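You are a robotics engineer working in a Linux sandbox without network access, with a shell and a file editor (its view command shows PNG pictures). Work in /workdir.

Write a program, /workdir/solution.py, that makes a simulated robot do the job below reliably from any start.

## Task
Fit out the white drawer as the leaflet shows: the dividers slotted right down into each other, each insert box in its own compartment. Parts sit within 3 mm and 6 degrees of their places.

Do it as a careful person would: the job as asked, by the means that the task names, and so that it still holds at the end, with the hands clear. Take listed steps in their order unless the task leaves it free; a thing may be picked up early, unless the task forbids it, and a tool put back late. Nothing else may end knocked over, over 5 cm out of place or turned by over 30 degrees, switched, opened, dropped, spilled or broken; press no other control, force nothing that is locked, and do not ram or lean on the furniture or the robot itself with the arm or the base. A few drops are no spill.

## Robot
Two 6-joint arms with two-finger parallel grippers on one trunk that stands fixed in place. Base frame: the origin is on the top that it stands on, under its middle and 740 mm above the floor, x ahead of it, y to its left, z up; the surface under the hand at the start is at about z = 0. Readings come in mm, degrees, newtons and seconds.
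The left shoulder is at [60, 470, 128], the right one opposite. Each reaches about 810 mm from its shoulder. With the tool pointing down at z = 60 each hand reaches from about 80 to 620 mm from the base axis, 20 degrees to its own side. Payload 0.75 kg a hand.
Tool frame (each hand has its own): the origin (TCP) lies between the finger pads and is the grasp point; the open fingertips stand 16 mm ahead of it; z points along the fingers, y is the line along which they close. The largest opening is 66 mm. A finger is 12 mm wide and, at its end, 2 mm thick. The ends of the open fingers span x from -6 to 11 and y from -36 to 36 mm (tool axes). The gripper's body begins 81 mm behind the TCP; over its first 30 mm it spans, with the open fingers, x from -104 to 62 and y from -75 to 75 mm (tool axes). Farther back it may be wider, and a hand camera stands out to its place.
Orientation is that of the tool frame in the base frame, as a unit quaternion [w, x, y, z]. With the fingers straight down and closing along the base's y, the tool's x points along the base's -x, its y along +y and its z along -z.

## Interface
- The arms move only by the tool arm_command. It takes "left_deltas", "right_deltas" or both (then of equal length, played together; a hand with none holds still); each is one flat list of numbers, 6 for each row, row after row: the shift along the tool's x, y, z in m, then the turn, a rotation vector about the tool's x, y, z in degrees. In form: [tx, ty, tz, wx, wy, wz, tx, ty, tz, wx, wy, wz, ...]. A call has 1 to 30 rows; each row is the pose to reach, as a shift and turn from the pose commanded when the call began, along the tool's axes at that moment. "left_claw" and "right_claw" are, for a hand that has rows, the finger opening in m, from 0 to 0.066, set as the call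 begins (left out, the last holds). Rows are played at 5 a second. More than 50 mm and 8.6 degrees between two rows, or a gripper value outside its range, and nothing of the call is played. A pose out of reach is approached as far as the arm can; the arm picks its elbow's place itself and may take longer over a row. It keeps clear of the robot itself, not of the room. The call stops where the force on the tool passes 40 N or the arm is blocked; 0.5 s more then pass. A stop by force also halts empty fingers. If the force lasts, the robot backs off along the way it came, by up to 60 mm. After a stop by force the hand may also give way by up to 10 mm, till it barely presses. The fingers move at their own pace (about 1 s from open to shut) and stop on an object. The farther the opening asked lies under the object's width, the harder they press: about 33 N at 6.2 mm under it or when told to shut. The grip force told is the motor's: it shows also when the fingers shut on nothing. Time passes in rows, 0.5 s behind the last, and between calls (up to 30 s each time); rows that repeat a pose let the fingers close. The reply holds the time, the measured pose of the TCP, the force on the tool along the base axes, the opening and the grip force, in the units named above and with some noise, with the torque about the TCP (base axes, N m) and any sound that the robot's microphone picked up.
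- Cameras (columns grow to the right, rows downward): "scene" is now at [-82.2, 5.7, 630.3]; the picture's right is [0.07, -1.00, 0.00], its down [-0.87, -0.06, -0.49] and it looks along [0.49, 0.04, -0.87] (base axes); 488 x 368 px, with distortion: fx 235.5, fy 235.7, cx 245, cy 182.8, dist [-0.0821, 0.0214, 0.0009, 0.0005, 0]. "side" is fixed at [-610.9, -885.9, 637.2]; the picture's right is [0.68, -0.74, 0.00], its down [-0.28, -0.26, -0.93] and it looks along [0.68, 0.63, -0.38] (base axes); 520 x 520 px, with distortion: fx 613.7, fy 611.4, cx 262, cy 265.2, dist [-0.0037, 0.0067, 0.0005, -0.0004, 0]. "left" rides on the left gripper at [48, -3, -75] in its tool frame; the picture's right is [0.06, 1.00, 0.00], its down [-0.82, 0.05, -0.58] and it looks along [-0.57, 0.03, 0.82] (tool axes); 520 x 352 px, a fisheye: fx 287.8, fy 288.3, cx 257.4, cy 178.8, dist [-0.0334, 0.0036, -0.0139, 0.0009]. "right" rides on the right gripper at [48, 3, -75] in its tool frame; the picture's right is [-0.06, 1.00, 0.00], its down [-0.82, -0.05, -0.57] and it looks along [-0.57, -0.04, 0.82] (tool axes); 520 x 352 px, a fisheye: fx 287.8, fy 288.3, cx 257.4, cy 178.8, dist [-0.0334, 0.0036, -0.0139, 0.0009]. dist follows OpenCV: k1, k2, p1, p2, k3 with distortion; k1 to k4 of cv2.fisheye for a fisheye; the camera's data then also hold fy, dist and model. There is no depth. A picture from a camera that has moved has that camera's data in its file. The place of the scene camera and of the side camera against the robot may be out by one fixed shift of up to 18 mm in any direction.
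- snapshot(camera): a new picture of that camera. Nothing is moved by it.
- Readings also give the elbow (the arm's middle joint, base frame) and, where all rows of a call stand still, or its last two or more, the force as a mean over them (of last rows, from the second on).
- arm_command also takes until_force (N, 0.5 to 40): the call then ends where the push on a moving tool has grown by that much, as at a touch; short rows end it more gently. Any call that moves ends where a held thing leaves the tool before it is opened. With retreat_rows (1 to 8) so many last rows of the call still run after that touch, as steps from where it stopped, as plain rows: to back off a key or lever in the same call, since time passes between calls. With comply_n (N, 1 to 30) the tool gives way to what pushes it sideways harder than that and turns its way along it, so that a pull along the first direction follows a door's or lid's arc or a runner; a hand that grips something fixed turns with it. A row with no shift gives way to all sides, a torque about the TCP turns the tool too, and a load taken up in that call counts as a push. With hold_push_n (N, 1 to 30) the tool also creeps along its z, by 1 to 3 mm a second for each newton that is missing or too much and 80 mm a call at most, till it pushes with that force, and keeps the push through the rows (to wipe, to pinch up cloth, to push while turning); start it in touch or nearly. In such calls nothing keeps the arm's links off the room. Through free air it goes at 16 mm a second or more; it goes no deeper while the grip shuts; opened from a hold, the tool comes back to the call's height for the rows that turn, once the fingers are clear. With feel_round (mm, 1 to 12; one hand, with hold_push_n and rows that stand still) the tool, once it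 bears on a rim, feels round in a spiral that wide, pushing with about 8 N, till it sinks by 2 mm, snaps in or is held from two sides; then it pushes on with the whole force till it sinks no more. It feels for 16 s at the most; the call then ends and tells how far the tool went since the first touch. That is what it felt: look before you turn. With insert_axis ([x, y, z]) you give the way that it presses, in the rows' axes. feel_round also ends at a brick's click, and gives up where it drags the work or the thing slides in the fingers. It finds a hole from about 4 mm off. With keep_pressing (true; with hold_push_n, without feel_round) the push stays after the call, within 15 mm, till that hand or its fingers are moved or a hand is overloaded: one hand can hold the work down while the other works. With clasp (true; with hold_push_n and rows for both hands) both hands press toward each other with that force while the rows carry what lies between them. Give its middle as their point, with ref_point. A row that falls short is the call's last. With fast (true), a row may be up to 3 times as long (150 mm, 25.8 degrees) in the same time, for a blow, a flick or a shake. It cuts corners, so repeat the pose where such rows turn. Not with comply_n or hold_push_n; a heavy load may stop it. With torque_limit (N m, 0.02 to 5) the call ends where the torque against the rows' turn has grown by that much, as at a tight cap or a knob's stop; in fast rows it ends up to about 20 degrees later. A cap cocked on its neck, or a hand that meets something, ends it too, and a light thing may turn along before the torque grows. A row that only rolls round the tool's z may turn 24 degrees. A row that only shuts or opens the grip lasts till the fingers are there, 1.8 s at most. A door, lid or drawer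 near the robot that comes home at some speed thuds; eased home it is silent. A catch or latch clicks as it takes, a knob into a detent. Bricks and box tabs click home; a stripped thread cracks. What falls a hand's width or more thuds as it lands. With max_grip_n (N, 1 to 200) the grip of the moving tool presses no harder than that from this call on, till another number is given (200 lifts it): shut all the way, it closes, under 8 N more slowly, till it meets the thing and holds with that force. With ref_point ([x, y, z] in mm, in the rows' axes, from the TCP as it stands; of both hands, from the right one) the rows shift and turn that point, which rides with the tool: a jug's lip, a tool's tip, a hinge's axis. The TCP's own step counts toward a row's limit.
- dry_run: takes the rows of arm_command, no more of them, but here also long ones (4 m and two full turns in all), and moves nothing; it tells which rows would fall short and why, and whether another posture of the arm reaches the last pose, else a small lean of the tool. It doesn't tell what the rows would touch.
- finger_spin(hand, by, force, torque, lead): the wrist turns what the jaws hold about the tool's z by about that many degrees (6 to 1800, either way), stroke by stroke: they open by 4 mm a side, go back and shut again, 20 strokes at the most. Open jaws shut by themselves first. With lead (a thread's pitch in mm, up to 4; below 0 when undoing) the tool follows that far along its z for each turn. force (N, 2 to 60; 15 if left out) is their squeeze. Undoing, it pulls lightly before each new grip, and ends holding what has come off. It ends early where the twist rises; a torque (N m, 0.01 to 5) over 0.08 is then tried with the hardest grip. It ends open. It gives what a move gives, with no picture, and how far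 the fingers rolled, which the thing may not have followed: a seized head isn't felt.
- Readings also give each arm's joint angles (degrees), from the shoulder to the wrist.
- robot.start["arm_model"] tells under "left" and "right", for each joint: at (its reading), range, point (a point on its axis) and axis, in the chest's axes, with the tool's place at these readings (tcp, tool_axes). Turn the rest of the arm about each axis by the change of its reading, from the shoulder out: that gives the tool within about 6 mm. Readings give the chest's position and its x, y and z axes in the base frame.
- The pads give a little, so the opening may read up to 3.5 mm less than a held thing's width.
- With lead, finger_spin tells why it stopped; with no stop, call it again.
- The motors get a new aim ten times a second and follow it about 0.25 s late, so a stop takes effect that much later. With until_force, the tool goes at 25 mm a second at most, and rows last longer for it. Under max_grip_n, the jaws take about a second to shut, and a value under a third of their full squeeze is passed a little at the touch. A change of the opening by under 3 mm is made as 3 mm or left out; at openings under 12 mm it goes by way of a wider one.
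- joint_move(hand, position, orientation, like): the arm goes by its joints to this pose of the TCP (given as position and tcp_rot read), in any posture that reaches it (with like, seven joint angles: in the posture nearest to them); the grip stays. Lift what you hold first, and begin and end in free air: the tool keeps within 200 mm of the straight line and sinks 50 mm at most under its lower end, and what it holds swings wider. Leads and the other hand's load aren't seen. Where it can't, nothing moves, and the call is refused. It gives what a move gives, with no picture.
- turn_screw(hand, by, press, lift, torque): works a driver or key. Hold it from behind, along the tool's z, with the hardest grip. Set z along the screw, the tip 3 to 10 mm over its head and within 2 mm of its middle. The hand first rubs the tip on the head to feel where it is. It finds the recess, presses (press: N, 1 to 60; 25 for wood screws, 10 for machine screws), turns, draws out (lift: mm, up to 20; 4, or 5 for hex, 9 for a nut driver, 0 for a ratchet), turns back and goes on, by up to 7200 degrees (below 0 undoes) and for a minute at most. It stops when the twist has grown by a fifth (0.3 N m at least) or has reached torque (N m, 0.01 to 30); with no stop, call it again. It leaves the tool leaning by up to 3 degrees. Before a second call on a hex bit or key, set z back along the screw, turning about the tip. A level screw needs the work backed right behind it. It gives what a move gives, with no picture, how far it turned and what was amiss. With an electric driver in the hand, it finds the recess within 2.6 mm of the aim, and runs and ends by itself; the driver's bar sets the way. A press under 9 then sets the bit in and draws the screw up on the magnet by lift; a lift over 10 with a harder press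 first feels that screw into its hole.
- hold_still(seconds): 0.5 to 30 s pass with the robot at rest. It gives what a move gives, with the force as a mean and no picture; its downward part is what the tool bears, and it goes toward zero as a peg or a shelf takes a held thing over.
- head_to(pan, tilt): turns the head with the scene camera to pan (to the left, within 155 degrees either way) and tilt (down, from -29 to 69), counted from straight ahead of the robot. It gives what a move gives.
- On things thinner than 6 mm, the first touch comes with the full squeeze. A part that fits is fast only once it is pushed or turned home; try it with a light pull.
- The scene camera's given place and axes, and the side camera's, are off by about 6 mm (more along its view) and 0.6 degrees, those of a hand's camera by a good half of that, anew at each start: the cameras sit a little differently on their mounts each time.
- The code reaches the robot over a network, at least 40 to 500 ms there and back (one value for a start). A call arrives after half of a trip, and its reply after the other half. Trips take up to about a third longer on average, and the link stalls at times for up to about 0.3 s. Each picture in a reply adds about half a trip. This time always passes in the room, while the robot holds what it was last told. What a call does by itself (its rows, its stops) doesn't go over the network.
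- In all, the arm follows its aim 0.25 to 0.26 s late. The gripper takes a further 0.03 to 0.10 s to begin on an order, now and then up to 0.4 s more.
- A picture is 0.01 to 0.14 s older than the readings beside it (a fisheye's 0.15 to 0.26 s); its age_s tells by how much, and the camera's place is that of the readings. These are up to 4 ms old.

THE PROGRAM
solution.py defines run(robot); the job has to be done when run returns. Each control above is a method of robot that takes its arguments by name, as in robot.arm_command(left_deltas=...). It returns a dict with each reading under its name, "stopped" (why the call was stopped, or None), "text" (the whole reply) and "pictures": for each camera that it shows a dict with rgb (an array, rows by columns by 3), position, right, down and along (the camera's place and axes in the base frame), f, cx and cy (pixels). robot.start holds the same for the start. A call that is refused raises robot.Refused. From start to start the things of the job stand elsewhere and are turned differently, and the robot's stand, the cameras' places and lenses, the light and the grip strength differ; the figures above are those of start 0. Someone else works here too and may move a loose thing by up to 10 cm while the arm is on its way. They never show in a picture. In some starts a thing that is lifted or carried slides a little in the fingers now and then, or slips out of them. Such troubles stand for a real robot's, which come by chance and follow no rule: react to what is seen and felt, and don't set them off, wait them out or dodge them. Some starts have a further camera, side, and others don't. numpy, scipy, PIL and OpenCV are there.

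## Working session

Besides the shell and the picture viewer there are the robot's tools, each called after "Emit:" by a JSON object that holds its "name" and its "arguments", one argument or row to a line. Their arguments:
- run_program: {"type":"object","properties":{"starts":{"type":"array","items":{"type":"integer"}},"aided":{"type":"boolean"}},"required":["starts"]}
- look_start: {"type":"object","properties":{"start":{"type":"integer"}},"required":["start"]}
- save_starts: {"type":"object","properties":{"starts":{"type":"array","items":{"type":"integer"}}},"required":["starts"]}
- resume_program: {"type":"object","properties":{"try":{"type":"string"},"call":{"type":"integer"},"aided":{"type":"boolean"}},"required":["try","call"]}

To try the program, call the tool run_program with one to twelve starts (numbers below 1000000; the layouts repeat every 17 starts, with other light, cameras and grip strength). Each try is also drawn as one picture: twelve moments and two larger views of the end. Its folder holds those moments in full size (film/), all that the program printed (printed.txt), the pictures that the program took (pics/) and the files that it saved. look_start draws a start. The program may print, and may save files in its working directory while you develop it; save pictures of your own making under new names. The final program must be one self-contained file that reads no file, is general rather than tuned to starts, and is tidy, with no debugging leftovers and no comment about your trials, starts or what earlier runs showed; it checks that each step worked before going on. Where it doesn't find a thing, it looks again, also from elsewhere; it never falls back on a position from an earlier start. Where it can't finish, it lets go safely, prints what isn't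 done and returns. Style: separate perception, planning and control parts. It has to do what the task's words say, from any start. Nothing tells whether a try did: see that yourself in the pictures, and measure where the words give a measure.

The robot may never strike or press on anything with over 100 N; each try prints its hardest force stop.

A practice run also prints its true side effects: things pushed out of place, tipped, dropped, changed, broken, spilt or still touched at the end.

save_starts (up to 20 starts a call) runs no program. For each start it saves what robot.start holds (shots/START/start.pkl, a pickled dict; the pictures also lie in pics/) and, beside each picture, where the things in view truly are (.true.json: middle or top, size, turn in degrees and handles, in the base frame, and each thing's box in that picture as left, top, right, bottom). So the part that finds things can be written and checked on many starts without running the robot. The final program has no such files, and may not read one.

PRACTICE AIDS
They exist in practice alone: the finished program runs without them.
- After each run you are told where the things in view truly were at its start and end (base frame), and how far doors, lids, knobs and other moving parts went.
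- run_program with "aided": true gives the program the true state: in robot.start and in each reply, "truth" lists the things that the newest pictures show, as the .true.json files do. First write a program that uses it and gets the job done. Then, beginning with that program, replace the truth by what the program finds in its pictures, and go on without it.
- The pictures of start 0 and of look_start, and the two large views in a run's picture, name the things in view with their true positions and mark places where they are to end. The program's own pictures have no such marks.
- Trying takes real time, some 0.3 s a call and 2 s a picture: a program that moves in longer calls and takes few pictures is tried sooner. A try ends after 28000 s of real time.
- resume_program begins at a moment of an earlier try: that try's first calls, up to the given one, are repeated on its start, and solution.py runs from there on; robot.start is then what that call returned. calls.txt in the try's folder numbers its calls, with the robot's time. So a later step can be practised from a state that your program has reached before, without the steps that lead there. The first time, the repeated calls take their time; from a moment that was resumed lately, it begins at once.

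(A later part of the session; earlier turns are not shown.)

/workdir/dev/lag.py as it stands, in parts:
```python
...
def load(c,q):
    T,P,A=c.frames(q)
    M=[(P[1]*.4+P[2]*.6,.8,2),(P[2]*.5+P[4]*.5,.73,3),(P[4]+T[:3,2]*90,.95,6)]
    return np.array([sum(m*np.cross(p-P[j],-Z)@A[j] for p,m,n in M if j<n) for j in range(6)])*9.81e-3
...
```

```bash
cd /workdir && cat src/h*.py dev/suffix.py; cat dev/sum.py
```

```text
# ======================================================================
# Planning: reach, clearance, grips, look-outs and routes
# ======================================================================

DOWN = turn(Y, 180)                     # the tool, pointing down
ROLLS = (0, 90, 180, 270)               # the ways in which a part may have rolled over
LEAST_BEND = np.radians(20)             # of the elbow
WIDEST, TAKE_ROOM, LET_GO_ROOM = 66.0, 20.0, 12.0       # the fingers' opening, and what they leave round a part
MAST = np.vstack([beads((50, 0, 20), (50, 0, 60), 48, 2), beads((45, 0, 90), (-150, 0, 550), 24, 14)])
OPEN_GRIPPER = np.vstack(gripper_balls(WIDEST) + [beads((0, -42, -10), (0, 42, -10), 18, 5)])
PEDESTAL_RADIUS, PEDESTAL_HEIGHT = 110.0, 92.0


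def own_clearance(hand, joints):
    """How far the gripper stays from what the robot keeps free round the arm's pedestal and upper arm."""
    T, (shoulder, _, elbow, _, _, _), _ = hand.chain.frames(joints - hand.error)
    balls = moved_balls(T, OPEN_GRIPPER)
    outside = np.maximum(np.linalg.norm(balls[:, :2] - shoulder[:2], axis=1) - PEDESTAL_RADIUS,
                         balls[:, 2] - PEDESTAL_HEIGHT)
    return min((outside - balls[:, 3]).min(), distance_between(balls, beads(shoulder, elbow, 52, 14)))


def posture(hand, tool, spare=0.0):
    """Joint angles for a tool pose; None if they leave less than `spare` degrees to a limit, or mm to the arm."""
    chain, joints = hand.chain, hand.chain.solve(tool)
    if joints is None or joints[2] - chain.crook < LEAST_BEND + np.radians(spare):
        return None
    room = (joints - hand.error - chain.limits.T) * [[1], [-1]]
    if room.min() < np.radians(2 + spare) or spare and own_clearance(hand, joints) < spare:
        return None
    return joints


def posture_near(hand, tool):
    """Like posture, but leans the tool as far as it takes to reach the point."""
    outward = unit((tool[:3, 3] - hand.chain.shoulder) * (1, 1, 0))
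    for lean in sorted(range(-30, 41, 2), key=abs):
        joints = posture(hand, pose(tool[:3, 3], turn(np.cross(outward, Z), lean)[:3, :3] @ tool[:3, :3]))
        if joints is not None:
            return joints
    return None


def distance_to(things, balls):
    """The least distance from spheres to things and to the table."""
    least = (balls[:, 2] - balls[:, 3]).min()
    for thing in things:
        centres = apply(inverse(thing.world), balls[:, :3])[:, None]
        outside = np.maximum(np.maximum(thing.shape.low - centres, centres - thing.shape.high), 0)
        least = min(least, (np.sqrt((outside ** 2).sum(-1).min(1)) - balls[:, 3]).min())
    return least


def distance_between(balls, others):
    return (cdist(balls[:, :3], others[:, :3]) - balls[:, 3:] - others[:, 3]).min()


def outline_balls(thing):
    """Points over a part, in its own frame."""
    low, high = thing.shape.extent
    points = list(itertools.product(*[np.linspace(a, b, int((b - a) / 25) + 2) for a, b in zip(low, high)]))
    return np.c_[points, np.zeros(len(points))]


def clearance(world, hand, joints):
    """How far an arm in a posture, with what it holds, stays from everything else."""
    held, T = world.riders(hand), hand.chain.forward(joints)
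    other, = [arm for arm in world.hands.values() if arm is not hand]
    balls = np.vstack(arm_balls(hand.chain, joints, hand.opening)
                      + [moved_balls(T @ part.local, outline_balls(part)) for part in held])
    return min(distance_to([thing for thing in world.things if thing not in held], balls),
               distance_between(balls, MAST), own_clearance(hand, joints) + 22,
               distance_between(balls, np.vstack(world.balls(other))) - 15)


def route(world, hand, goal, wanted=30.0):
    """Postures from where the arm is to the goal, with straight joint moves between them; None if there is no way."""
    start, dice = hand.joints, np.random.default_rng(0)
    ends = [(hand.chain.forward(q)[:3, 3], clearance(world, hand, q)) for q in (start, goal)]

    def free(a, b):
        steps = np.linspace(a, b, int(np.abs((b - a) * (1, 1, 1, 0.6, 0.6, 0.3)).max() / 0.05) + 3)[1:-1]
        for q in dice.permutation(steps):
            point = hand.chain.forward(q)[:3, 3]
            needed = min(wanted, *[room - 4 + 0.15 * np.linalg.norm(point - end) for end, room in ends])
            if clearance(world, hand, q) < needed:
                return False
        return True

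    if free(start, goal):
        return [goal]
    for boldness in np.linspace(0.1, 1.0, 150):
        stops = np.linspace(start, goal, 2 + dice.integers(1, 3))[1:-1]
        stops = stops + boldness * dice.normal((0, -0.4, 0, 0, 0, 0), (0.5, 0.4, 0.4, 0, 0.2, 0.6), stops.shape)
        stops = np.clip(stops, *(hand.chain.limits + (0.3, -0.3)).T)
        way = [start, *stops, goal]
        if all(clearance(world, hand, q) > wanted for q in stops) and all(map(free, way, way[1:])):
            return way[1:]
    return None


def resting(kind, roll):
    """The pose of a part that is rolled about its x axis and rests on the table, with its middle over the origin."""
    rolled = turn(X, roll) @ pose(-SHAPES[kind].extent.mean(0))
    return above(rolled, -apply(rolled, SHAPES[kind].corners)[:, 2].min())


def grips(kind, rolls=(0,)):
    """Tool poses on a part, from above as it stands or lies rolled over, each with what speaks against it."""
    for roll in rolls:
        lies = roll % 180 != 0
        if kind in BOXES:
            spots, leans, height = [0.0], range(-30, 31, 10), BOX - 20 if lies else BOX_HEIGHT - 13
            ways = [twin @ inverse(resting(kind, roll)) @ turn(Z, yaw)
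                    for twin in twins(kind, pose()) for yaw in ((90, 270) if lies else [0])]
        else:
            spots = (-81.0, -27.0, 27.0, 81.0) if kind == "long" else (-52.0, 0.0, 52.0)
            leans, height = (range(-20, 21, 10), 0.0) if lies else (range(-40, 41, 5), 23.0)
            if lies:
                spots += tuple(SHAPES[kind].extent[:, 0] + (8, -8))
            ways = [inverse(resting(kind, roll)) @ turn(Z, yaw) for yaw in (0, 180)]
        for way, spot, lean in itertools.product(ways, spots, leans):
            grip = way @ pose((spot, 0, height)) @ DOWN @ turn(Y, lean) @ inverse(FINGERTIPS)
            yield grip, (spot / 45) ** 2 + spot / 200 + (lean / 15) ** 2 + (roll != 0)


def thickness(part, grip):
    """The part's size between the fingers."""
    return np.ptp(part.shape.extent, axis=0)[np.abs(grip[:3, 1]).argmax()]


def opening_for(part, grip, room):
    return min(thickness(part, grip) + room, WIDEST)


def strain(hand, tool, away, opening, things):
    """What speaks against working at a tool pose and leaving it for the pose `away`; infinite if it can't be done."""
    low, high = posture(hand, tool, 5), posture(hand, away, 5)
    if low is None or high is None:
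        return np.inf
    balls = np.vstack(arm_balls(hand.chain, low, opening))
    room = min(distance_to(things, balls), distance_between(balls, MAST))
    stretch = np.degrees(min(low[2], high[2]) - hand.chain.crook)
    return np.inf if room < 1.5 else 3 / room + (25 / stretch) ** 2 + (low[5] / 3) ** 2


def twins(kind, place):
    """The poses in which a part looks the same."""
    return [place @ turn(Z, yaw) for yaw in range(0, 360, 90 if kind in BOXES else 180)]


def easiest_first(options):
    return sorted((option for option in options if option[0] < np.inf), key=lambda option: option[0])


def holds(world, part, rolls=(0,)):
    """(cost, hand, grip) for each way to get hold of a part."""
    if isinstance(part.parent, Hand):
        return [(0.0, part.parent, inverse(part.local))]
    others, options = [thing for thing in world.things if thing is not part], []
    for hand, (grip, cost) in itertools.product(world.hands.values(), grips(part.kind, rolls)):
        tool = backed(part.world @ grip, 5)
        cost += 4 * sum(np.all(np.less(gap(tool, failed), (15, 25))) for failed in world.failed_grips)
        if tool[2, 2] < -0.5:
            cost += strain(hand, tool, above(tool, 20), opening_for(part, grip, TAKE_ROOM), others)
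            options.append((cost, hand, grip))
    return easiest_first(options)


def placings(world, hand, part, grip, seat):
    """(cost, the part's pose in the drawer) for each way to put a held part in a seat."""
    others, options = [thing for thing in world.things if thing is not part], []
    for twin in twins(part.kind, seat):
        lift = max(FRONT_TOP + 2 - (twin @ grip @ FINGERTIPS)[2, 3], 0) if part.kind in BOXES else 0
        tool = above(world.drawer.world @ twin @ grip, lift)
        options.append((strain(hand, tool, above(tool, 60), opening_for(part, grip, LET_GO_ROOM), others), twin))
    return easiest_first(options)


def let_go_height(world, tool):
    """How far above the pose that seats a box the tool has to stop, so that the fingers open over the walls."""
    fingers = np.vstack([finger for room in np.linspace(0, LET_GO_ROOM, 4) for finger in gripper_balls(BOX + room)[:2]])
    return next((height for height in range(30)
                 if distance_to(world.standing(), moved_balls(above(tool, height), fingers)) > 2.5), 30)


def plan_transfer(world, parts, seats):
    """The easiest (hand, part, grip, seat) of the best way to share the parts out among the seats, or None."""
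    best = {}
    for i, part in enumerate(parts):
        for (take, hand, grip), (j, seat) in itertools.product(holds(world, part), enumerate(seats)):
            record = best.get((i, j), [np.inf])[0]
            for put, twin in placings(world, hand, part, grip, seat)[:1] if take < record else ():
                if take + put < record:
                    best[i, j] = take + put, hand, part, grip, twin
    pairings = [[best[pair] for pair in enumerate(order) if pair in best]
                for order in itertools.permutations(range(max(len(parts), len(seats))))]
    transfers = min(pairings, key=lambda pairing: (-len(pairing), sum(transfer[0] for transfer in pairing)))
    return easiest_first(transfers)[0][1:] if transfers else None


def plan_meeting(world, part, giver, hold, taker, grip):
    """A pose in the air at which two hands can both hold a part, or None."""
    ours = moved_balls(hold, np.vstack(gripper_balls(opening_for(part, hold, TAKE_ROOM))))
    theirs = np.vstack(gripper_balls(opening_for(part, grip, TAKE_ROOM)))
    if min(distance_between(ours, moved_balls(backed(grip, away), theirs)) for away in (0, 30, 60)) < 8:
        return None
    down, across = unit(hold[:3, 2] + grip[:3, 2]), unit(hold[:3, 2] - grip[:3, 2]) * np.sign(taker.chain.shoulder[1])
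    level = pose(rotation=np.array([np.cross(down, across), across, -down])) @ pose(-part.shape.extent.mean(0))
    others, options = [thing for thing in world.things if thing is not part], []
    for x, y, yaw in itertools.product((240, 300, 360), (-50, 0, 50), (-30, 0, 30)):
        meeting = on_table(x, y, yaw, 170) @ level
        tools = [(giver, meeting @ hold), (taker, meeting @ grip)]
        cost = sum(strain(hand, tool, backed(tool, 85), WIDEST, others) for hand, tool in tools)
        if cost < np.inf and distance_to(others, moved_balls(meeting, outline_balls(part))) > 30:
            options.append((cost + abs(yaw) / 100 + abs(y) / 500, meeting))
    return easiest_first(options)[0][1] if options else None


def plan_handover(world, parts, seats):
    """For a part that no hand can fit alone: (giver, hold, meeting) and (taker, part, grip, seat), or None."""
    options = []
    for part, taker in itertools.product(parts, world.hands.values()):
        gives = [option for option in holds(world, part, ROLLS) if option[1] is not taker]
        for (grip, cost), seat in itertools.product(grips(part.kind), seats if gives else ()):
            puts = placings(world, taker, part, grip, seat)[:1]
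            for (put, twin), (take, giver, hold) in itertools.product(puts, gives):
                if -0.3 < hold[:3, 2] @ grip[:3, 2] < 0.8:
                    options.append((take + cost + put, part, giver, hold, taker, grip, twin))
    for _, part, giver, hold, taker, grip, twin in easiest_first(options):
        meeting = plan_meeting(world, part, giver, hold, taker, grip)
        if meeting is not None:
            return (giver, hold, meeting), (taker, part, grip, twin)
    return None


def plan_rest(world, hand, part, seats):
    """A tool pose that sets a held part down on the bare table, best where it can be taken to a seat; or None."""
    grip, others, options = inverse(part.local), [thing for thing in world.things if thing is not part], []
    stance = min((resting(part.kind, roll) @ twin for roll in (0, 90, 180) for twin in twins(part.kind, pose())),
                 key=lambda stance: (stance @ grip)[2, 2])
    for x, y, yaw in itertools.product(range(150, 500, 50), range(-400, 401, 50), range(0, 360, 45)):
        place = on_table(x, y, yaw) @ stance
        tool, outline = above(place @ grip, 8), moved_balls(above(place, 25), outline_balls(part))
        if posture(hand, tool) is not None and distance_to(others, outline) > 24:
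            options.append((strain(hand, tool, above(tool, 90), WIDEST, others) + abs(y) / 100, place))
    rests = [Frame(place, kind=part.kind) for _, place in easiest_first(options)[:40]]
    handy = (rest for rest in rests if plan_transfer(world, [rest], seats) or plan_handover(world, [rest], seats))
    return next((rest.world @ grip for rest in itertools.chain(handy, rests)), None)


def plan_lookout(world, hand, target, along, busy):
    """A posture from which a hand's camera sees a point well, looking a little aslant of the direction `along`.

    The other arm takes up the spheres `busy`.
    """
    mount, options = world.cameras[hand.name].local, []
    for bearing, height, reach in itertools.product(range(0, 360, 15), (30, 42, 54), (220, 260, 300, 360)):
        camera = pose(target) @ turn(Z, bearing) @ turn(X, 90 + height) @ pose(-Z * reach) @ turn(X, -3)
        joints = posture(hand, camera @ inverse(mount), 8)
        if joints is not None and distance_to([world.leaflet], beads(camera[:3, 3], target, 10, 12)[:-2]) > 0:
            aslant = np.degrees(np.arccos(min(abs(unit(camera[:2, 2]) @ along[:2]), 1)))
            options.append((reach + 1.5 * abs(aslant - 28) + abs(height - 42), joints))
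    for _, joints in easiest_first(options):
        balls = np.vstack(arm_balls(hand.chain, joints, WIDEST))
        if distance_between(balls, np.vstack([busy, MAST])) > 45 and distance_to(world.standing(), balls) > 35:
            return joints
    return None


def parking(hand):
    side = np.sign(hand.chain.shoulder[1])
    return hand.chain.solve(on_table(250, side * 400, -side * 20, 260) @ DOWN)


def sits(world, part, seat):
    """Whether a part is right down in a seat; the walls round it then leave it less play than the task allows."""
    spot = inverse(world.drawer.world @ seat) @ part.world
    shift, angle = min((gap(twin, spot) for twin in twins(part.kind, pose())), key=lambda miss: miss[1])
    return not isinstance(part.parent, Hand) and spot[2, 3] < 2.4 and shift < 8 and angle < 5


def obstructs(world, part):
    """Whether a loose part lies in or over the drawer."""
    points = apply(inverse(world.drawer.world) @ part.world, outline_balls(part)[:, :3])
    return (np.abs(points[:, :2]) < (HALF_LENGTH + GROOVE_DEPTH, HALF_WIDTH)).all(1).any()


def work_left(world):
    """(kind, loose parts, empty seats) for each step of the leaflet that is not done yet."""
    steps = []
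    for kind in PARTS:
        parts, seats = world.of_kind(kind), world.seats(kind)
        loose = [part for part in parts if not any(sits(world, part, seat) for seat in seats)]
        empty = [seat for seat in seats if not any(sits(world, part, seat) for part in parts)]
        steps += [(kind, loose, empty)] * bool(empty)
    return steps


# ---------------------------------------------------------------- dev logging
import pickle as _pk, time as _tm, traceback as _tb, os as _os
np.set_printoptions(suppress=True,precision=1,linewidth=220)
_D6=np.array([1,1,1,57.3,57.3,57.3]); _LOG=[]; _REC=[]; _N={'call':0,'t':0,'truth':None,'look':0}
def note(*a):
    _LOG.append('[%d %.0fs] '%(_N['call'],_N['t'])+' '.join(('%.2f'%x if isinstance(x,(float,np.floating)) else str(x)) for x in a))
def _draw(view,fit,sc=1.2):
    im=np.clip(view.picture.rgb[...,::-1],0,255).astype(np.uint8)
    im=cv2.resize(im,None,fx=sc,fy=sc,interpolation=cv2.INTER_CUBIC)
    cs,_=cv2.findContours(view.hidden,cv2.RETR_LIST,cv2.CHAIN_APPROX_SIMPLE)
    cv2.drawContours(im,[((c+.5)*sc).astype(np.int32) for c in cs],-1,(255,128,0),1)
    o=0
    for p in fit.probes:
        if p.view is view:
            for u,m,c in zip(view.project(p.points) if 0 else p.pixels,fit.matched[o:],p.contrast): cv2.circle(im,tuple((((u+.5)*sc-.5)*16).astype(int)),11,((0,200,0) if m else (0,0,255)) if c else ((200,200,0) if m else (200,0,200)),-1,cv2.LINE_AA,4)
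        o+=len(p.pixels)
    return im
def _state(w):
    fr=list(w.hands.values())+list(w.cameras.values())+w.things
    ix=lambda f:None if f is None else fr.index(f)
    return dict(frames=[dict(local=f.local.copy(),parent=ix(f.parent),kind=f.kind,**({k:getattr(f,k) for k in('motors','error','opening','name')} if isinstance(f,Hand) else {})) for f in fr],cams=list(w.cameras),bf=[ix(f) if f in fr else None for f in w.belief.frames],cov=w.belief.covariance.copy()),fr
_track=World.track; _FITS=[]
def note_fit(fit,focus,blur): _FITS.append((fit,fit.support(focus),fit.support(),blur))
def _tr(self,views,focus,*a,**k):
    st,fr=_state(self); e0={h:x.world.copy() for h,x in self.hands.items()}; l0=focus.local.copy(); _FITS.clear()
    ok=_track(self,views,focus,*a,**k)
    f=max(_FITS,key=lambda r:r[1]+r[2])[0]
    names=[[n for n,c in self.cameras.items() if c is v.camera][0] for v in views]
    _REC.append(dict(state=st,after=_state(self)[0]['frames'],focus=fr.index(focus),pics=[(n,getattr(v.picture,'number',0)) for n,v in zip(names,views)],truth=_N['truth']))
    note('LOOK' if ok and len(_FITS)==1 else 'HARDLY' if ok else 'NOTSEEN',len(_REC)-1,focus.kind,*['sup %.2f all %.2f blur %.1f;'%r[1:] for r in _FITS],*[n[0]+str(offset(e0[n],self.hands[n].world)*_D6) for n in names if n in HANDS],'f',offset(l0,focus.local)*_D6)
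    for n,v in zip(names,views): cv2.imwrite('o%03d_%s.jpg'%(len(_REC)-1,n),_draw(v,f),[1,85])
    return ok
World.track=_tr
_srch=World.search
def _sr(self,views,thing,fallen=False):
    st,fr=_state(self); ok=_srch(self,views,thing,fallen)
    if fallen:
        names=[[n for n,c in self.cameras.items() if c is v.camera][0] for v in views]
        _REC.append(dict(state=st,after=st['frames'],focus=None,search=thing.kind,masks=[np.packbits(v.hidden>0) for v in views],pics=[(n,getattr(v.picture,'number',0)) for n,v in zip(names,views)],truth=_N['truth'],found=thing.world if ok else None))
        note('SEARCH',len(_REC)-1,ok)
    return ok
World.search=_sr
_hr=Hand.read
def _hread(self,reply): _hr(self,reply); self.force=np.array(reply.get(self.name+"_mean force",reply[self.name+"_ft_force"]))
Hand.read=_hread
_pinit=Picture.__init__
def _pi(self,d): _pinit(self,d); self.number=d.get('number',0)
Picture.__init__=_pi
class _Spy:
    def __init__(s,r): s.r=r; s.start=r.start; s.Refused=r.Refused; s.calls=[]
    def __getattr__(s,n):
        def f(**k):
            if _tm.time()-_N.setdefault('t0',_tm.time())>_N.get('limit',1800): raise RuntimeError('dev time limit')
            r=getattr(s.r,n)(**k); _N['call']+=1; _N['t']=r.get('time_s',_N['t'])
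            for p in r.get('pictures',{}).values(): p['number']=_N['call']
            if r.get('truth'): _N['truth']=r['truth']
            s.calls.append((n,k,{a:({c:{x:y for x,y in p.items() if x!='rgb'} for c,p in b.items()} if a=='pictures' else b) for a,b in r.items()}))
            if r.get('stopped') or 'sound' in r: note('STOP/SOUND',r.get('stopped'),r.get('sound'))
            return r
        return f
_run=run
def run(robot):
    spy=_Spy(robot); t0=_tm.time()
    try: _run(spy)
    except Exception:
        note(_tb.format_exc()); print(_tb.format_exc()[-600:])
    note('END real',_tm.time()-t0)
    open('log.txt','w').write('\n'.join(_LOG)+'\n')
    _pk.dump(dict(rec=_REC,calls=spy.calls,start={k:v for k,v in robot.start.items() if k!='pictures'}),open('rec.pkl','wb'))
import sys,re,glob
for d in sys.argv[1:]:
    print('##',d); cur=''
    for l in open(d+'/log.txt'):
        m=re.match(r'\[(\d+) (\d+)s\] *(.*)',l)
        if not m: continue
        c,t,x=m.groups(); nums=lambda x:[float(v) for v in re.findall(r'-?\d+\.?\d*',x)]
        if x.startswith('=== '):
            if cur: print(cur)
            w=x.split(); n=nums(x); cur='[%s %ss] %s %s'%(c,t,w[2],w[3][0].upper())+(' s%d l%d:'%(max(abs(n[0]),abs(n[1])),n[3]) if w[1]=='FIT' else ' '+w[1])
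        elif x.startswith('approach'): cur+='a'
        elif x.startswith('inch'): cur+='.'
        elif x.startswith('lined'): cur+='|'
        elif x.startswith('at '):
            n=nums(x)
            if n[0]<51.5: cur+=' %d'%round(n[0]) + ('/%d'%round(n[1]) if n[1]-n[0]>1.5 else '')
        elif x.startswith('wiggle'): cur+=' w'
        elif x.startswith('RELEASED'): cur+=' => '+' '.join('%.1f'%v for v in nums(x)[2:])
        elif x.startswith(('HARDLY','NOTSEEN')): cur+=' <%s%s %s>'%(x[0],x.split()[1],' '.join(a[1:]+'/'+b[1:] for a,b in re.findall(r'sup (\S+) all (\S+)',x)))
        elif x.startswith(('STOP','TROUBLE','!')): cur+=' {'+c+' '+x[:150]+'}'
        elif x.startswith('END'): cur+=' END %ss real %s'%(t,x.split()[-1])
    print(cur)
```

```bash
cd /workdir && cat src/c*.py src/e*.py; sed -n 1,148p src/a*.py
```

```text
# ======================================================================
# Perception: what the things look like
# ======================================================================

TABLE, WHITE, PLY, FACE, OAK, GROOVE, RED, BLUE, PAPER, DARK_RED, DARK_BLUE = range(11)
# Warmth (red against blue), redness (red against green) and log brightness of each surface.
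LOOKS = np.array([(-0.08, -0.035, -0.4), (0.0, 0.0, 0.0), (0.115, 0.04, 0.15), (0.24, 0.085, -0.25),
                  (0.29, 0.11, -0.2), (0.14, 0.05, -0.7), (0.5, 0.43, -0.95), (-0.41, -0.23, -0.95),
                  (0.03, 0.01, 0.15), (0.5, 0.43, -1.8), (-0.41, -0.23, -1.8)])

PITCH = 54.0            # from one compartment to the next
HALF_LENGTH, HALF_WIDTH = 105.0, 78.0       # inside of the drawer
FLOOR, RIM, FRONT_TOP, WALL, GROOVE_DEPTH = 9.0, 58.0, 62.0, 15.0, 5.0
HOLDER_FLOOR, HOLDER_TOP = 6.0, 22.0
BOARD, BOARD_HEIGHT, SLOT = 6.0, 45.0, 7.0
BOX, BOX_HEIGHT, BOX_WALL = 46.0, 60.0, 3.0
LONG_AT = (-PITCH / 2, PITCH / 2)
SHORT_AT = (-PITCH, 0.0, PITCH)


class Shape:
    """A union of blocks (x0, x1, y0, y1, z0, z1), each with a surface for its x, y and z faces.

    Its edges may be rounded, and it may taper to `foot` times its width at z = 0.
    """

    def __init__(self, blocks, rounding=0.0, foot=1.0):
        bounds = np.array([block[:6] for block in blocks], float).reshape(-1, 3, 2)
        self.low, self.high = bounds[..., 0], bounds[..., 1]
        self.surfaces = np.array([np.broadcast_to(block[6], 3) for block in blocks])
        self.extent = np.array([self.low.min(0), self.high.max(0)])
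        self.corners = np.array(list(itertools.product(*self.extent.T)))
        self.edges, self.bulges = map(np.array, zip(*self._creases(bounds)))
        self.rounding, self.foot, self.flare = rounding, foot, (1 - foot) / self.extent[1, 2]
        self.grain = 0.6 + rounding / 4        # how sharply its edges show
        self.edges *= foot / (1 - self.flare * self.edges[..., 2:])

    def _creases(self, bounds):
        """Each edge's ends and, where it is convex, the sum of its faces' normals."""
        cuts = [np.unique(bounds[:, axis]) for axis in range(3)]
        middles = np.stack(np.meshgrid(*[(c[1:] + c[:-1]) / 2 for c in cuts], indexing="ij"), -1)[..., None, :]
        solid = np.pad(((middles > self.low) & (middles < self.high)).all(-1).any(-1), 1).astype(int)
        for axis in range(3):
            u, v = (axis + 1) % 3, (axis + 2) % 3
            s = solid.transpose(u, v, axis)
            quarters = np.array([s[1:, 1:], s[:-1, 1:], s[1:, :-1], s[:-1, :-1]])
            kind = np.tensordot([1, 2, 4, 8], quarters, 1) * (quarters.sum(0) % 2)
            for i, j in np.argwhere(kind.any(-1)):
                changes = np.flatnonzero(np.diff(kind[i, j]))
                for first, last in zip(changes, changes[1:]):
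                    if kind[i, j, last]:
                        ends = np.empty((2, 3))
                        ends[:, u], ends[:, v], ends[:, axis] = cuts[u][i], cuts[v][j], cuts[axis][[first, last]]
                        bulge = np.zeros(3)
                        bulge[[u, v]] = {1: (-1, -1), 2: (1, -1), 4: (-1, 1), 8: (1, 1)}.get(kind[i, j, last], 0)
                        yield ends, bulge

    def cast(self, origin, rays):
        """Distance to, surface of and face axis of the first hit of each ray."""
        scale, growth = self.foot + self.flare * origin[2], self.flare * rays[:, 2]
        origin = origin / scale
        rays = rays - growth[:, None] * origin          # a projective map takes the taper out
        slopes = 1 / np.where(np.abs(rays) < 1e-9, 1e-9, rays)
        distance, surface, face = np.full(len(rays), np.inf), np.zeros(len(rays), int), np.zeros(len(rays), int)
        a, b = (self.extent - origin)[:, None] * slopes
        near = np.flatnonzero(np.maximum(np.minimum(a, b).max(1), 0) <= np.maximum(a, b).min(1))
        slopes = slopes[near].T.astype(np.float32)[:, None]
        a, b = (np.array([self.low, self.high]) - origin).astype(np.float32).transpose(0, 2, 1)[..., None] * slopes
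        entries = np.minimum(a, b)
        entry = entries.max(0)
        entry[(entry > np.maximum(a, b).min(0)) | (entry < 0)] = np.inf
        block, ray = entry.argmin(0), np.arange(len(near))
        distance[near], face[near] = entry[block, ray], entries[:, block, ray].argmax(0)
        surface[near] = self.surfaces[block, face[near]]
        hit = np.isfinite(distance)
        distance[hit] *= scale / (1 - growth[hit] * distance[hit])
        return distance, surface, face


def between_slots(half, slots, width=SLOT):
    """The stretches of -half..half that remain between slots."""
    cuts = [-half] + [at + side * width / 2 for at in slots for side in (-1, 1)] + [half]
    return list(zip(cuts[::2], cuts[1::2]))


def drawer_shape():
    """Origin under the middle of the inside; the front with its handle faces -y."""
    a, b, wall = HALF_LENGTH, HALF_WIDTH, (WHITE, WHITE, PLY)
    blocks = [(-a - WALL, a + WALL, -b, b, 0, FLOOR, WHITE), (-a - WALL, a + WALL, b, b + WALL, 0, RIM, wall),
              (-126, 126, -b - WALL, -b, 0, FRONT_TOP, (PLY, WHITE, PLY)), (-40, 40, -b - 31, -b - WALL, 33, 43, OAK)]
    for side in (-1, 1):
        inner, groove, core, outer = side * (a + np.array([0, GROOVE_DEPTH, 10, WALL]))
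        blocks.append((*sorted((groove, core)), -b, b, 0, RIM, (GROOVE, GROOVE, PLY)))
        blocks.append((*sorted((core, outer)), -b, b, 0, RIM, wall))
        for span in between_slots(b, LONG_AT):
            blocks.append((*sorted((inner, groove)), *span, 0, RIM, (WHITE, GROOVE, PLY)))
    return Shape(blocks)


def divider_shape(length, slots, slots_up):
    """Origin in the middle of the lower edge, x along the board."""
    lower, upper = (0, BOARD_HEIGHT / 2), (BOARD_HEIGHT / 2, BOARD_HEIGHT)
    whole, cut = (lower, upper) if slots_up else (upper, lower)
    thick, wood = (-BOARD / 2, BOARD / 2), (GROOVE, FACE, PLY)
    return Shape([(-length / 2, length / 2, *thick, *whole, wood)]
                 + [(*span, *thick, *cut, wood) for span in between_slots(length / 2, slots)])


def holder_shape(length, width, slots):
    """Origin under the middle, x along the slots."""
    along = (-length / 2, length / 2)
    return Shape([(*along, -width / 2, width / 2, 0, HOLDER_FLOOR, OAK)]
                 + [(*along, *span, HOLDER_FLOOR, HOLDER_TOP, OAK) for span in between_slots(width / 2, slots, 8)])


def box_shape(colour, inside):
    """Origin under the middle."""
    out, core, inner = BOX / 2 - np.array([0, 0.5, 1]) * BOX_WALL
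    blocks = [(-out, out, -out, out, 0, 1, colour), (-inner, inner, -inner, inner, 1, BOX_WALL, inside)]
    for far, near, surfaces in ((out, core, colour), (core, inner, (inside, inside, colour))):
        for span in ((-far, -near), (near, far)):
            blocks += [(*span, -far, far, 1, BOX_HEIGHT, surfaces), (-far, far, *span, 1, BOX_HEIGHT, surfaces)]
    return Shape(blocks, rounding=1.8, foot=0.925)


HOLDER_SLOTS = {"long": (-30.0, 30.0), "short": (-50.0, 0.0, 50.0)}
SHEET_WIDTH, SHEET_HEIGHT, SHEET_LEAN = 420.0, 302.0, 30.0
# The layout of the leaflet (left, right, bottom, top, darkness): lettering, step numbers, part icons and pictures.
SHEET_PRINT = [(-196, -100, 277, 295, 0.7), (-92, 29, 277, 295, 0.7), (53, 183, 124, 138, 0.7),
               *[(x - 6, x + 6, 248, 270, 1.0) for x in (-195, -92, 8, 109)], (-199, -187, 116, 138, 1.0),
               (-126, -104, 250, 267, 0.4), (178, 195, 247, 269, 1.0), (-124, -107, 114, 137, 1.0),
               *[(x - 40, x + 40, 168, 216, 0.35) for x in (-151, -50, 50, 151)],
               (-200, -100, 15, 105, 0.5), (-85, 35, 35, 110, 0.7), (64, 190, 22, 117, 0.45), (106, 147, 13, 22, 0.6)]
SHAPES = {"drawer": drawer_shape(),
          "long": divider_shape(218, SHORT_AT, True), "short": divider_shape(154, LONG_AT, False),
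          "long holder": holder_shape(120, 100, HOLDER_SLOTS["long"]),
          "short holder": holder_shape(100, 140, HOLDER_SLOTS["short"]),
          "red": box_shape(RED, DARK_RED), "blue": box_shape(BLUE, DARK_BLUE),
          "leaflet": Shape([(-SHEET_WIDTH / 2, SHEET_WIDTH / 2, 0, 1, 0, SHEET_HEIGHT, PAPER)])}
DIVIDERS, BOXES = ("long", "short"), ("red", "blue")
PARTS = DIVIDERS + BOXES        # in the order of the leaflet's steps


def title_of(kind):
    return kind + " divider" * (kind in DIVIDERS) + " insert box" * (kind in BOXES)


class Frame:
    """A pose, in the world or riding on a parent frame; with a kind it is one of the things."""

    def __init__(self, local, parent=None, kind=None):
        self.local, self.parent, self.kind, self.fallen = local, parent, kind, False

    @property
    def title(self):
        return title_of(self.kind)

    @property
    def shape(self):
        return SHAPES[self.kind]

    @property
    def world(self):
        return self.parent.world @ self.local if self.parent else self.local

    @property
    def middle(self):
        return apply(self.world, self.shape.extent.mean(0))

    def contains(self, point):
        inside = apply(inverse(self.world), point)
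        return bool(np.all((inside > self.shape.extent[0]) & (inside < self.shape.extent[1])))

    def rides_on(self, frame):
        return self is frame or bool(self.parent and self.parent.rides_on(frame))

    def attach(self, parent):
        self.local = inverse(parent.world) @ self.world if parent else self.world
        self.parent = parent

    def basis(self):
        """The nudge that each of the frame's six unknowns causes."""
        return np.eye(6)

    def correct(self, step):
        self.local = nudge(self.local, step)


class Hand(Frame):
    """Where a tool truly is: the motors' angles plus their errors, which are its unknowns."""

    def __init__(self, name, chain):
        super().__init__(pose())
        self.name, self.chain = name, chain
        self.motors, self.error, self.opening = np.zeros(6), np.zeros(6), 0.0

    @property
    def joints(self):
        return self.motors + self.error

    def read(self, reply):
        """Takes over new readings; the finely told position refines the coarsely told angles."""
        angles = np.radians(reply[self.name + "_joint angles"])[Chain.JOINTS]
        T = self.chain.forward(angles)
        J = T[:3, :3] @ self.chain.jacobian(angles)[:3]
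        miss = np.array(reply[self.name + "_position"]) - T[:3, 3]
        self.motors = angles + J.T @ np.linalg.solve(J @ J.T + 100 ** 2 * np.eye(3), miss)
        self.opening = reply[self.name + "_width"]
        self.local = self.chain.forward(self.joints)

    def basis(self):
        return self.chain.jacobian(self.joints)

    def correct(self, step):
        self.error = self.error + step
        self.local = self.chain.forward(self.joints)


# ======================================================================
# Perception: the robot in its own pictures
# ======================================================================

FINGERTIPS = pose((3.8, 0, 16.5))       # the middle of the fingers' ends, in the tool frame
# Outline of the finger on the +y side, in the tool frame with the gripper shut.
FINGER_EDGES = np.array([((-24.8, 6.5, -50), (-1.1, 0.1, 16.5)), ((-1.1, 0.1, 16.5), (8.8, 0.1, 16.5)),
                         ((8.8, 1.9, 16.5), (16.9, 18.2, -23)), ((25.1, 10, -43.1), (25.1, 24.6, -43.1))])
KNUCKLE, KNUCKLE_RADIUS = np.array([17.1, 26.6, -49.3]), 10.1
MIRROR = np.array([1, -1, 1])


def knuckle_points(degrees):
    angles = np.radians(degrees)
    return KNUCKLE + KNUCKLE_RADIUS * np.c_[np.cos(angles), 0 * angles, np.sin(angles)]


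def finger_outline(opening):
    """Points and tangents of the outline of both fingers as the hand's camera sees it."""
    arc = knuckle_points(np.linspace(25, -55, 9))
    points, tangents = [(arc[1:] + arc[:-1]) / 2], [unit(arc[1:] - arc[:-1])]
    for (a, b), count in zip(FINGER_EDGES, (24, 5, 20, 8)):
        points.append(a + (b - a) * (np.arange(count)[:, None] + 1) / (count + 1))
        tangents.append(np.tile(unit(b - a), (count, 1)))
    points, tangents = np.vstack(points) + Y * opening / 2, np.vstack(tangents)
    return np.r_[points, points * MIRROR], np.r_[tangents, -tangents * MIRROR]


def fit_mount(mount, shots):
    """Finds how the camera sits on the hand from (picture, opening) pairs that show its fingers."""
    hand = Frame(pose())
    camera = Frame(mount, hand)

    def probe(reach):
        for picture, opening in shots:
            points, tangents = finger_outline(opening)
            each = np.ones((len(points), 1))
            yield Probes(View(picture, camera), points, tangents, np.array([hand] * len(points)),
                         each * (-0.07, -0.04, 1.0), each * (0.08, 0.06, 1.05), each[:, 0] * 0.5, reach)

    fit = Fit([camera], np.diag(spread(4.0, 0.35) ** 2)).run(probe, (30, 16, 8, 3, 2))
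    return camera.local, fit.support()


def fill_outline(mask, view, points, value=1):
    """Fills a closed outline whose sides are straight in the world."""
    run = np.roll(points, -1, 0) - points
    dense = (points[:, None] + run[:, None] * np.linspace(0, 1, 8, endpoint=False)[:, None]).reshape(-1, 3)
    cv2.fillPoly(mask, [np.rint(view.project(dense)).astype(np.int32)], value)


def finger_mask(view, tool, opening):
    """What its own fingers hide from a hand's camera."""
    outline = np.vstack([(-35, 9.3, -79), FINGER_EDGES[0], FINGER_EDGES[1, 1], FINGER_EDGES[2, 0], (18.3, 21.1, -30),
                         knuckle_points(np.linspace(50, -60, 7)), (21, 27, -60), (20, 27, -85)])
    knuckle = knuckle_points(np.linspace(60, -60, 7))
    mask = np.zeros(view.hidden.shape, np.uint8)
    for part in (outline, np.r_[knuckle[1:], knuckle[:0:-1] - Y * 19]):
        for side in (1, MIRROR):
            fill_outline(mask, view, apply(tool, (part + Y * opening / 2) * side))
    return cv2.dilate(mask, np.ones((7, 7), np.uint8))


def beads(a, b, radius, count):
    """A row of spheres (x, y, z, radius) from a to b."""
    return np.c_[np.linspace(a, b, count), np.full(count, radius)]


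def moved_balls(T, balls):
    return np.c_[apply(T, balls[:, :3]), balls[:, 3]]


FINGER_BALLS = np.vstack([beads((0, 1, 15.5), (-23, 7, -50), 1, 9), beads((8, 1, 15.5), (17, 6, -33), 1, 7),
                          beads((8, 1, 15.5), (18, 21, -30), 1, 7), beads((0, 1, 15.5), (-21, 26, -45), 1, 9),
                          beads((17, 12, -49), (17, 22, -49), 11, 2), beads((-15, 17, -66), (8, 17, -66), 16, 2)])
GRIPPER_BALLS = [np.vstack([beads((x, -63, -95), (x, 63, -95), 18, 7) for x in (-14, 14)]),
                 np.vstack([beads((-45, y, -126), (-88, y, -112), 21, 3) for y in (-12, 12)]),
                 beads((52, 0, -81), (34, 0, -98), 16, 2), beads((0, 0, -130), (0, 0, -200), 42, 3)]


def gripper_balls(opening):
    """Spheres round the fingers and the gripper, in convex groups, in the tool frame."""
    finger = FINGER_BALLS + (0, opening / 2, 0, 0)
    return [finger, finger * (1, -1, 1, 1)] + GRIPPER_BALLS


def arm_balls(chain, joints, opening):
    """The same in the world, with the forearm and the upper arm."""
    T, (shoulder, _, elbow, wrist, _, _), _ = chain.frames(joints)
    return ([moved_balls(T, group) for group in gripper_balls(opening)]
            + [beads(elbow, wrist, 42, 7), beads(shoulder, elbow, 45, 7)])


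def ball_mask(view, groups):
    """What groups of spheres hide from a camera."""
    mask = np.zeros(view.hidden.shape, np.uint8)
    C = view.camera.world
    ring = np.c_[np.cos(np.arange(8) * np.pi / 4), np.sin(np.arange(8) * np.pi / 4)]
    for group in groups:
        sight = group[:, :3] - C[:3, 3]
        ahead = unit(sight) @ C[:3, 2] > 0.2
        if ahead.any():
            radii = 2 + 1.1 * view.picture.focal[0] * group[ahead, 3] / np.linalg.norm(sight[ahead], axis=1)
            rim = view.project(group[ahead, :3])[:, None] + radii[:, None, None] * ring
            cv2.fillConvexPoly(mask, cv2.convexHull(np.rint(rim).astype(np.int32).reshape(-1, 2)), 1)
    return mask
"""Fits out the drawer as its leaflet shows: the long dividers, the short ones, the red and the blue insert boxes.

Perception fits models of the things to the cameras' pictures, and with them corrects where the hands truly are.
Planning picks the hand, the grip, the look-out for the other hand's camera and the routes.
Control moves the soft arms, slots each part in under both cameras and starts again from a new look after any trouble.
"""
import itertools

import cv2
import numpy as np
from scipy import ndimage
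from scipy.spatial.distance import cdist
from scipy.spatial.transform import Rotation

HANDS = ("left", "right")
X, Y, Z = np.eye(3)


# ======================================================================
# Geometry (millimetres; degrees where an angle is named, else radians)
# ======================================================================

def pose(position=(0, 0, 0), rotation=np.eye(3)):
    T = np.eye(4)
    T[:3, :3], T[:3, 3] = rotation, position
    return T


def inverse(T):
    return pose(-T[:3, :3].T @ T[:3, 3], T[:3, :3].T)


def apply(T, points):
    return np.asarray(points, float) @ T[:3, :3].T + T[:3, 3]


def rotation_of(vector):
    return cv2.Rodrigues(np.asarray(vector, float))[0]


def vector_of(rotation):
    return Rotation.from_matrix(rotation).as_rotvec()


def turn(axis, degrees):
    return pose(rotation=rotation_of(axis * np.radians(degrees)))


def on_table(x, y, yaw, z=0.0):
    return pose((x, y, z)) @ turn(Z, yaw)


def above(T, height):
    return pose(Z * height) @ T


def backed(tool, distance):
    """A tool pose drawn back along the fingers."""
    return tool @ pose(-Z * distance)


def yaw_of(T):
    return np.degrees(np.arctan2(T[1, 0], T[0, 0]))


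def tilt_of(T):
    return np.degrees(np.arccos(np.clip(T[2, 2], -1, 1)))


def nudge(T, step):
    """T shifted and turned by a 6-vector given in T's own axes."""
    return T @ pose(step[:3], rotation_of(step[3:]))


def offset(A, B):
    """The 6-vector for which nudge(A, vector) is B."""
    D = inverse(A) @ B
    return np.r_[D[:3, 3], vector_of(D[:3, :3])]


def gap(A, B):
    """Distance and angle (degrees) between two poses."""
    step = offset(A, B)
    return np.linalg.norm(step[:3]), np.degrees(np.linalg.norm(step[3:]))


def unit(v):
    return v / np.maximum(np.linalg.norm(v, axis=-1, keepdims=True), 1e-9)


def spread(shift, degrees):
    """Standard deviations of a pose as a 6-vector."""
    return np.r_[np.ones(3) * shift, np.radians(np.ones(3) * degrees)]


class Chain:
    """Kinematics of one arm: waist, shoulder, elbow and a roll-pitch-roll wrist."""

    JOINTS = [0, 1, 3, 4, 5, 6]

    def __init__(self, model, chest):
        points = np.array(model["point"])[self.JOINTS] + chest
        at = np.radians(model["at"])[self.JOINTS]
        self.limits = np.radians(model["range"])[self.JOINTS]
        self.mirror = np.sign(model["axis"][0][2])
        self.shoulder = points[1]
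        upper = points[2] - points[1]
        self.upper = np.linalg.norm(upper)
        self.fore = np.linalg.norm(points[4] - points[2])
        self.hand = np.linalg.norm(np.array(model["tcp"]) + chest - points[4])
        outward = rotation_of(Z * self.mirror * at[0]) @ X
        self.crook = np.arctan2(upper @ outward, upper[2]) - at[1]

    def frames(self, q):
        """Tool pose, and a point on and the direction of each joint axis."""
        waist = rotation_of(Z * self.mirror * q[0])
        elbow = self.shoulder + waist @ rotation_of(Y * (q[1] + self.crook)) @ Z * self.upper
        fore = waist @ rotation_of(Y * (q[1] + q[2]))
        wrist = elbow + fore[:, 2] * self.fore
        rolled = fore @ rotation_of(Z * self.mirror * q[3])
        tool = rolled @ rotation_of(Y * q[4]) @ rotation_of(Z * self.mirror * q[5])
        points = np.array([self.shoulder, self.shoulder, elbow, wrist, wrist, wrist])
        axes = np.array([Z * self.mirror, waist[:, 1], waist[:, 1], fore[:, 2] * self.mirror,
                         rolled[:, 1], tool[:, 2] * self.mirror])
        return pose(wrist + tool[:, 2] * self.hand, tool), points, axes

    def forward(self, q):
        return self.frames(q)[0]

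    def jacobian(self, q):
        """Shift and turn of the tool, in its own axes, for each joint."""
        T, points, axes = self.frames(q)
        return np.hstack([np.cross(axes, T[:3, 3] - points) @ T[:3, :3], axes @ T[:3, :3]]).T

    def solve(self, T):
        """Elbow-up joint angles for a tool pose, or None if it lies beyond the arm's length."""
        reach = T[:3, 3] - T[:3, 2] * self.hand - self.shoulder
        bend = (reach @ reach - self.upper ** 2 - self.fore ** 2) / (2 * self.upper * self.fore)
        if abs(bend) > 1:
            return None
        bend = np.arccos(bend)
        waist = np.arctan2(reach[1], reach[0])
        lean = (np.arctan2(np.hypot(reach[0], reach[1]), reach[2])
                - np.arctan2(self.fore * np.sin(bend), self.upper + self.fore * np.cos(bend)))
        W = (rotation_of(Z * waist) @ rotation_of(Y * (lean + bend))).T @ T[:3, :3]
        return np.array([self.mirror * waist, lean - self.crook, bend + self.crook,
                         self.mirror * np.arctan2(W[1, 2], W[0, 2]), np.arccos(np.clip(W[2, 2], -1, 1)),
                         self.mirror * np.arctan2(W[2, 1], -W[2, 0])])
```

```bash
cd /workdir && ls -d runs/02[2-4]*; python3 - <<'EOF'
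import pickle,glob
d=sorted(glob.glob('runs/022*'))[0]
R=pickle.load(open(d+'/rec.pkl','rb')); t=[r['truth'] for n,k,r in R['calls'] if r.get('truth') and k.get('camera')=='scene'][-1]
for x in t: print(x)
EOF
tail -5 runs/024_start1006/calls.txt | cut -c1-200; tail -3 runs/024_start1009/calls.txt | cut -c1-200; ls runs/024_start1006/film; ls runs/024_start1006/pics | tail -12
```

```text
runs/022_start224
runs/022_start226
runs/022_start227
runs/022_start228
runs/022_start229
runs/022_start230
runs/022_start231
runs/022_start232
runs/022_start233
runs/022_start234
runs/022_start235
runs/022_start236
runs/023_start238
runs/023_start239
runs/023_start240
runs/023_start241
runs/023_start242
runs/023_start243
runs/023_start245
runs/023_start246
runs/023_start247
runs/023_start249
runs/024_start1000
runs/024_start1001
runs/024_start1002
runs/024_start1003
runs/024_start1004
runs/024_start1005
runs/024_start1006
runs/024_start1007
runs/024_start1008
runs/024_start1009
runs/024_start1010
runs/024_start1011
{'name': 'white drawer', 'centre': [289.0, 35.0, 31.0], 'size': [252.0, 202.0, 62.0], 'yaw': -99.0, 'tilt': 0, 'foot_top_z': [0.0, 62.0]}
{'name': 'long divider', 'centre': [271.0, 37.0, 32.0], 'size': [218.0, 6.0, 45.0], 'yaw': -99.0, 'tilt': 0, 'foot_top_z': [9.0, 54.0]}
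{'name': 'long divider', 'centre': [324.0, 29.0, 32.0], 'size': [218.0, 6.0, 45.0], 'yaw': -99.0, 'tilt': 0, 'foot_top_z': [9.0, 54.0]}
{'name': 'short divider', 'centre': [306.0, 86.0, 32.0], 'size': [154.0, 6.0, 45.0], 'yaw': 171.0, 'tilt': 0, 'foot_top_z': [9.0, 54.0]}
{'name': 'short divider', 'centre': [297.0, 33.0, 32.0], 'size': [154.0, 6.0, 45.0], 'yaw': 171.0, 'tilt': 1, 'foot_top_z': [9.0, 54.0]}
{'name': 'short divider', 'centre': [289.0, -20.0, 32.0], 'size': [154.0, 6.0, 45.0], 'yaw': 171.0, 'tilt': 1, 'foot_top_z': [9.0, 54.0]}
{'name': 'red insert box', 'centre': [258.0, 122.0, 39.0], 'size': [46.0, 46.0, 60.0], 'yaw': -8.0, 'tilt': 0, 'foot_top_z': [9.0, 69.0]}
{'name': 'red insert box', 'centre': [338.0, -56.0, 39.0], 'size': [46.0, 46.0, 60.0], 'yaw': -9.0, 'tilt': 0, 'foot_top_z': [9.0, 69.0]}
{'name': 'blue insert box', 'centre': [240.0, 15.0, 39.0], 'size': [46.0, 46.0, 60.0], 'yaw': -10.0, 'tilt': 0, 'foot_top_z': [9.0, 69.0]}
{'name': 'blue insert box', 'centre': [302.0, 59.0, 39.0], 'size': [46.0, 46.0, 60.0], 'yaw': -99.0, 'tilt': 0, 'foot_top_z': [9.0, 69.0]}
{'name': 'short slotted holder', 'centre': [229.0, 382.0, 11.0], 'size': [120.0, 100.0, 22.0], 'yaw': -87.0, 'tilt': 0, 'foot_top_z': [0.0, 22.0]}
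{'name': 'wide slotted holder', 'centre': [206.0, -220.0, 11.0], 'size': [100.0, 140.0, 22.0], 'yaw': -94.0, 'tilt': 0, 'foot_top_z': [0.0, 22.0]}
380 646.7 s arm_command
381 650.5 s arm_command
382 650.6 s snapshot
383 654.9 s arm_command
384 654.9 s snapshot
369 656.9 s snapshot
370 662.5 s arm_command
371 662.7 s snapshot
00_0s.png
01_23s.png
02_78s.png
03_99s.png
04_126s.png
05_165s.png
06_223s.png
07_287s.png
08_369s.png
09_455s.png
10_559s.png
11_655s.png
413_left.json
413_left.png
417_right.json
417_right.png
418_left.json
418_left.png
421_right.json
421_right.png
424_left.json
424_left.png
426_scene.json
426_scene.png
```

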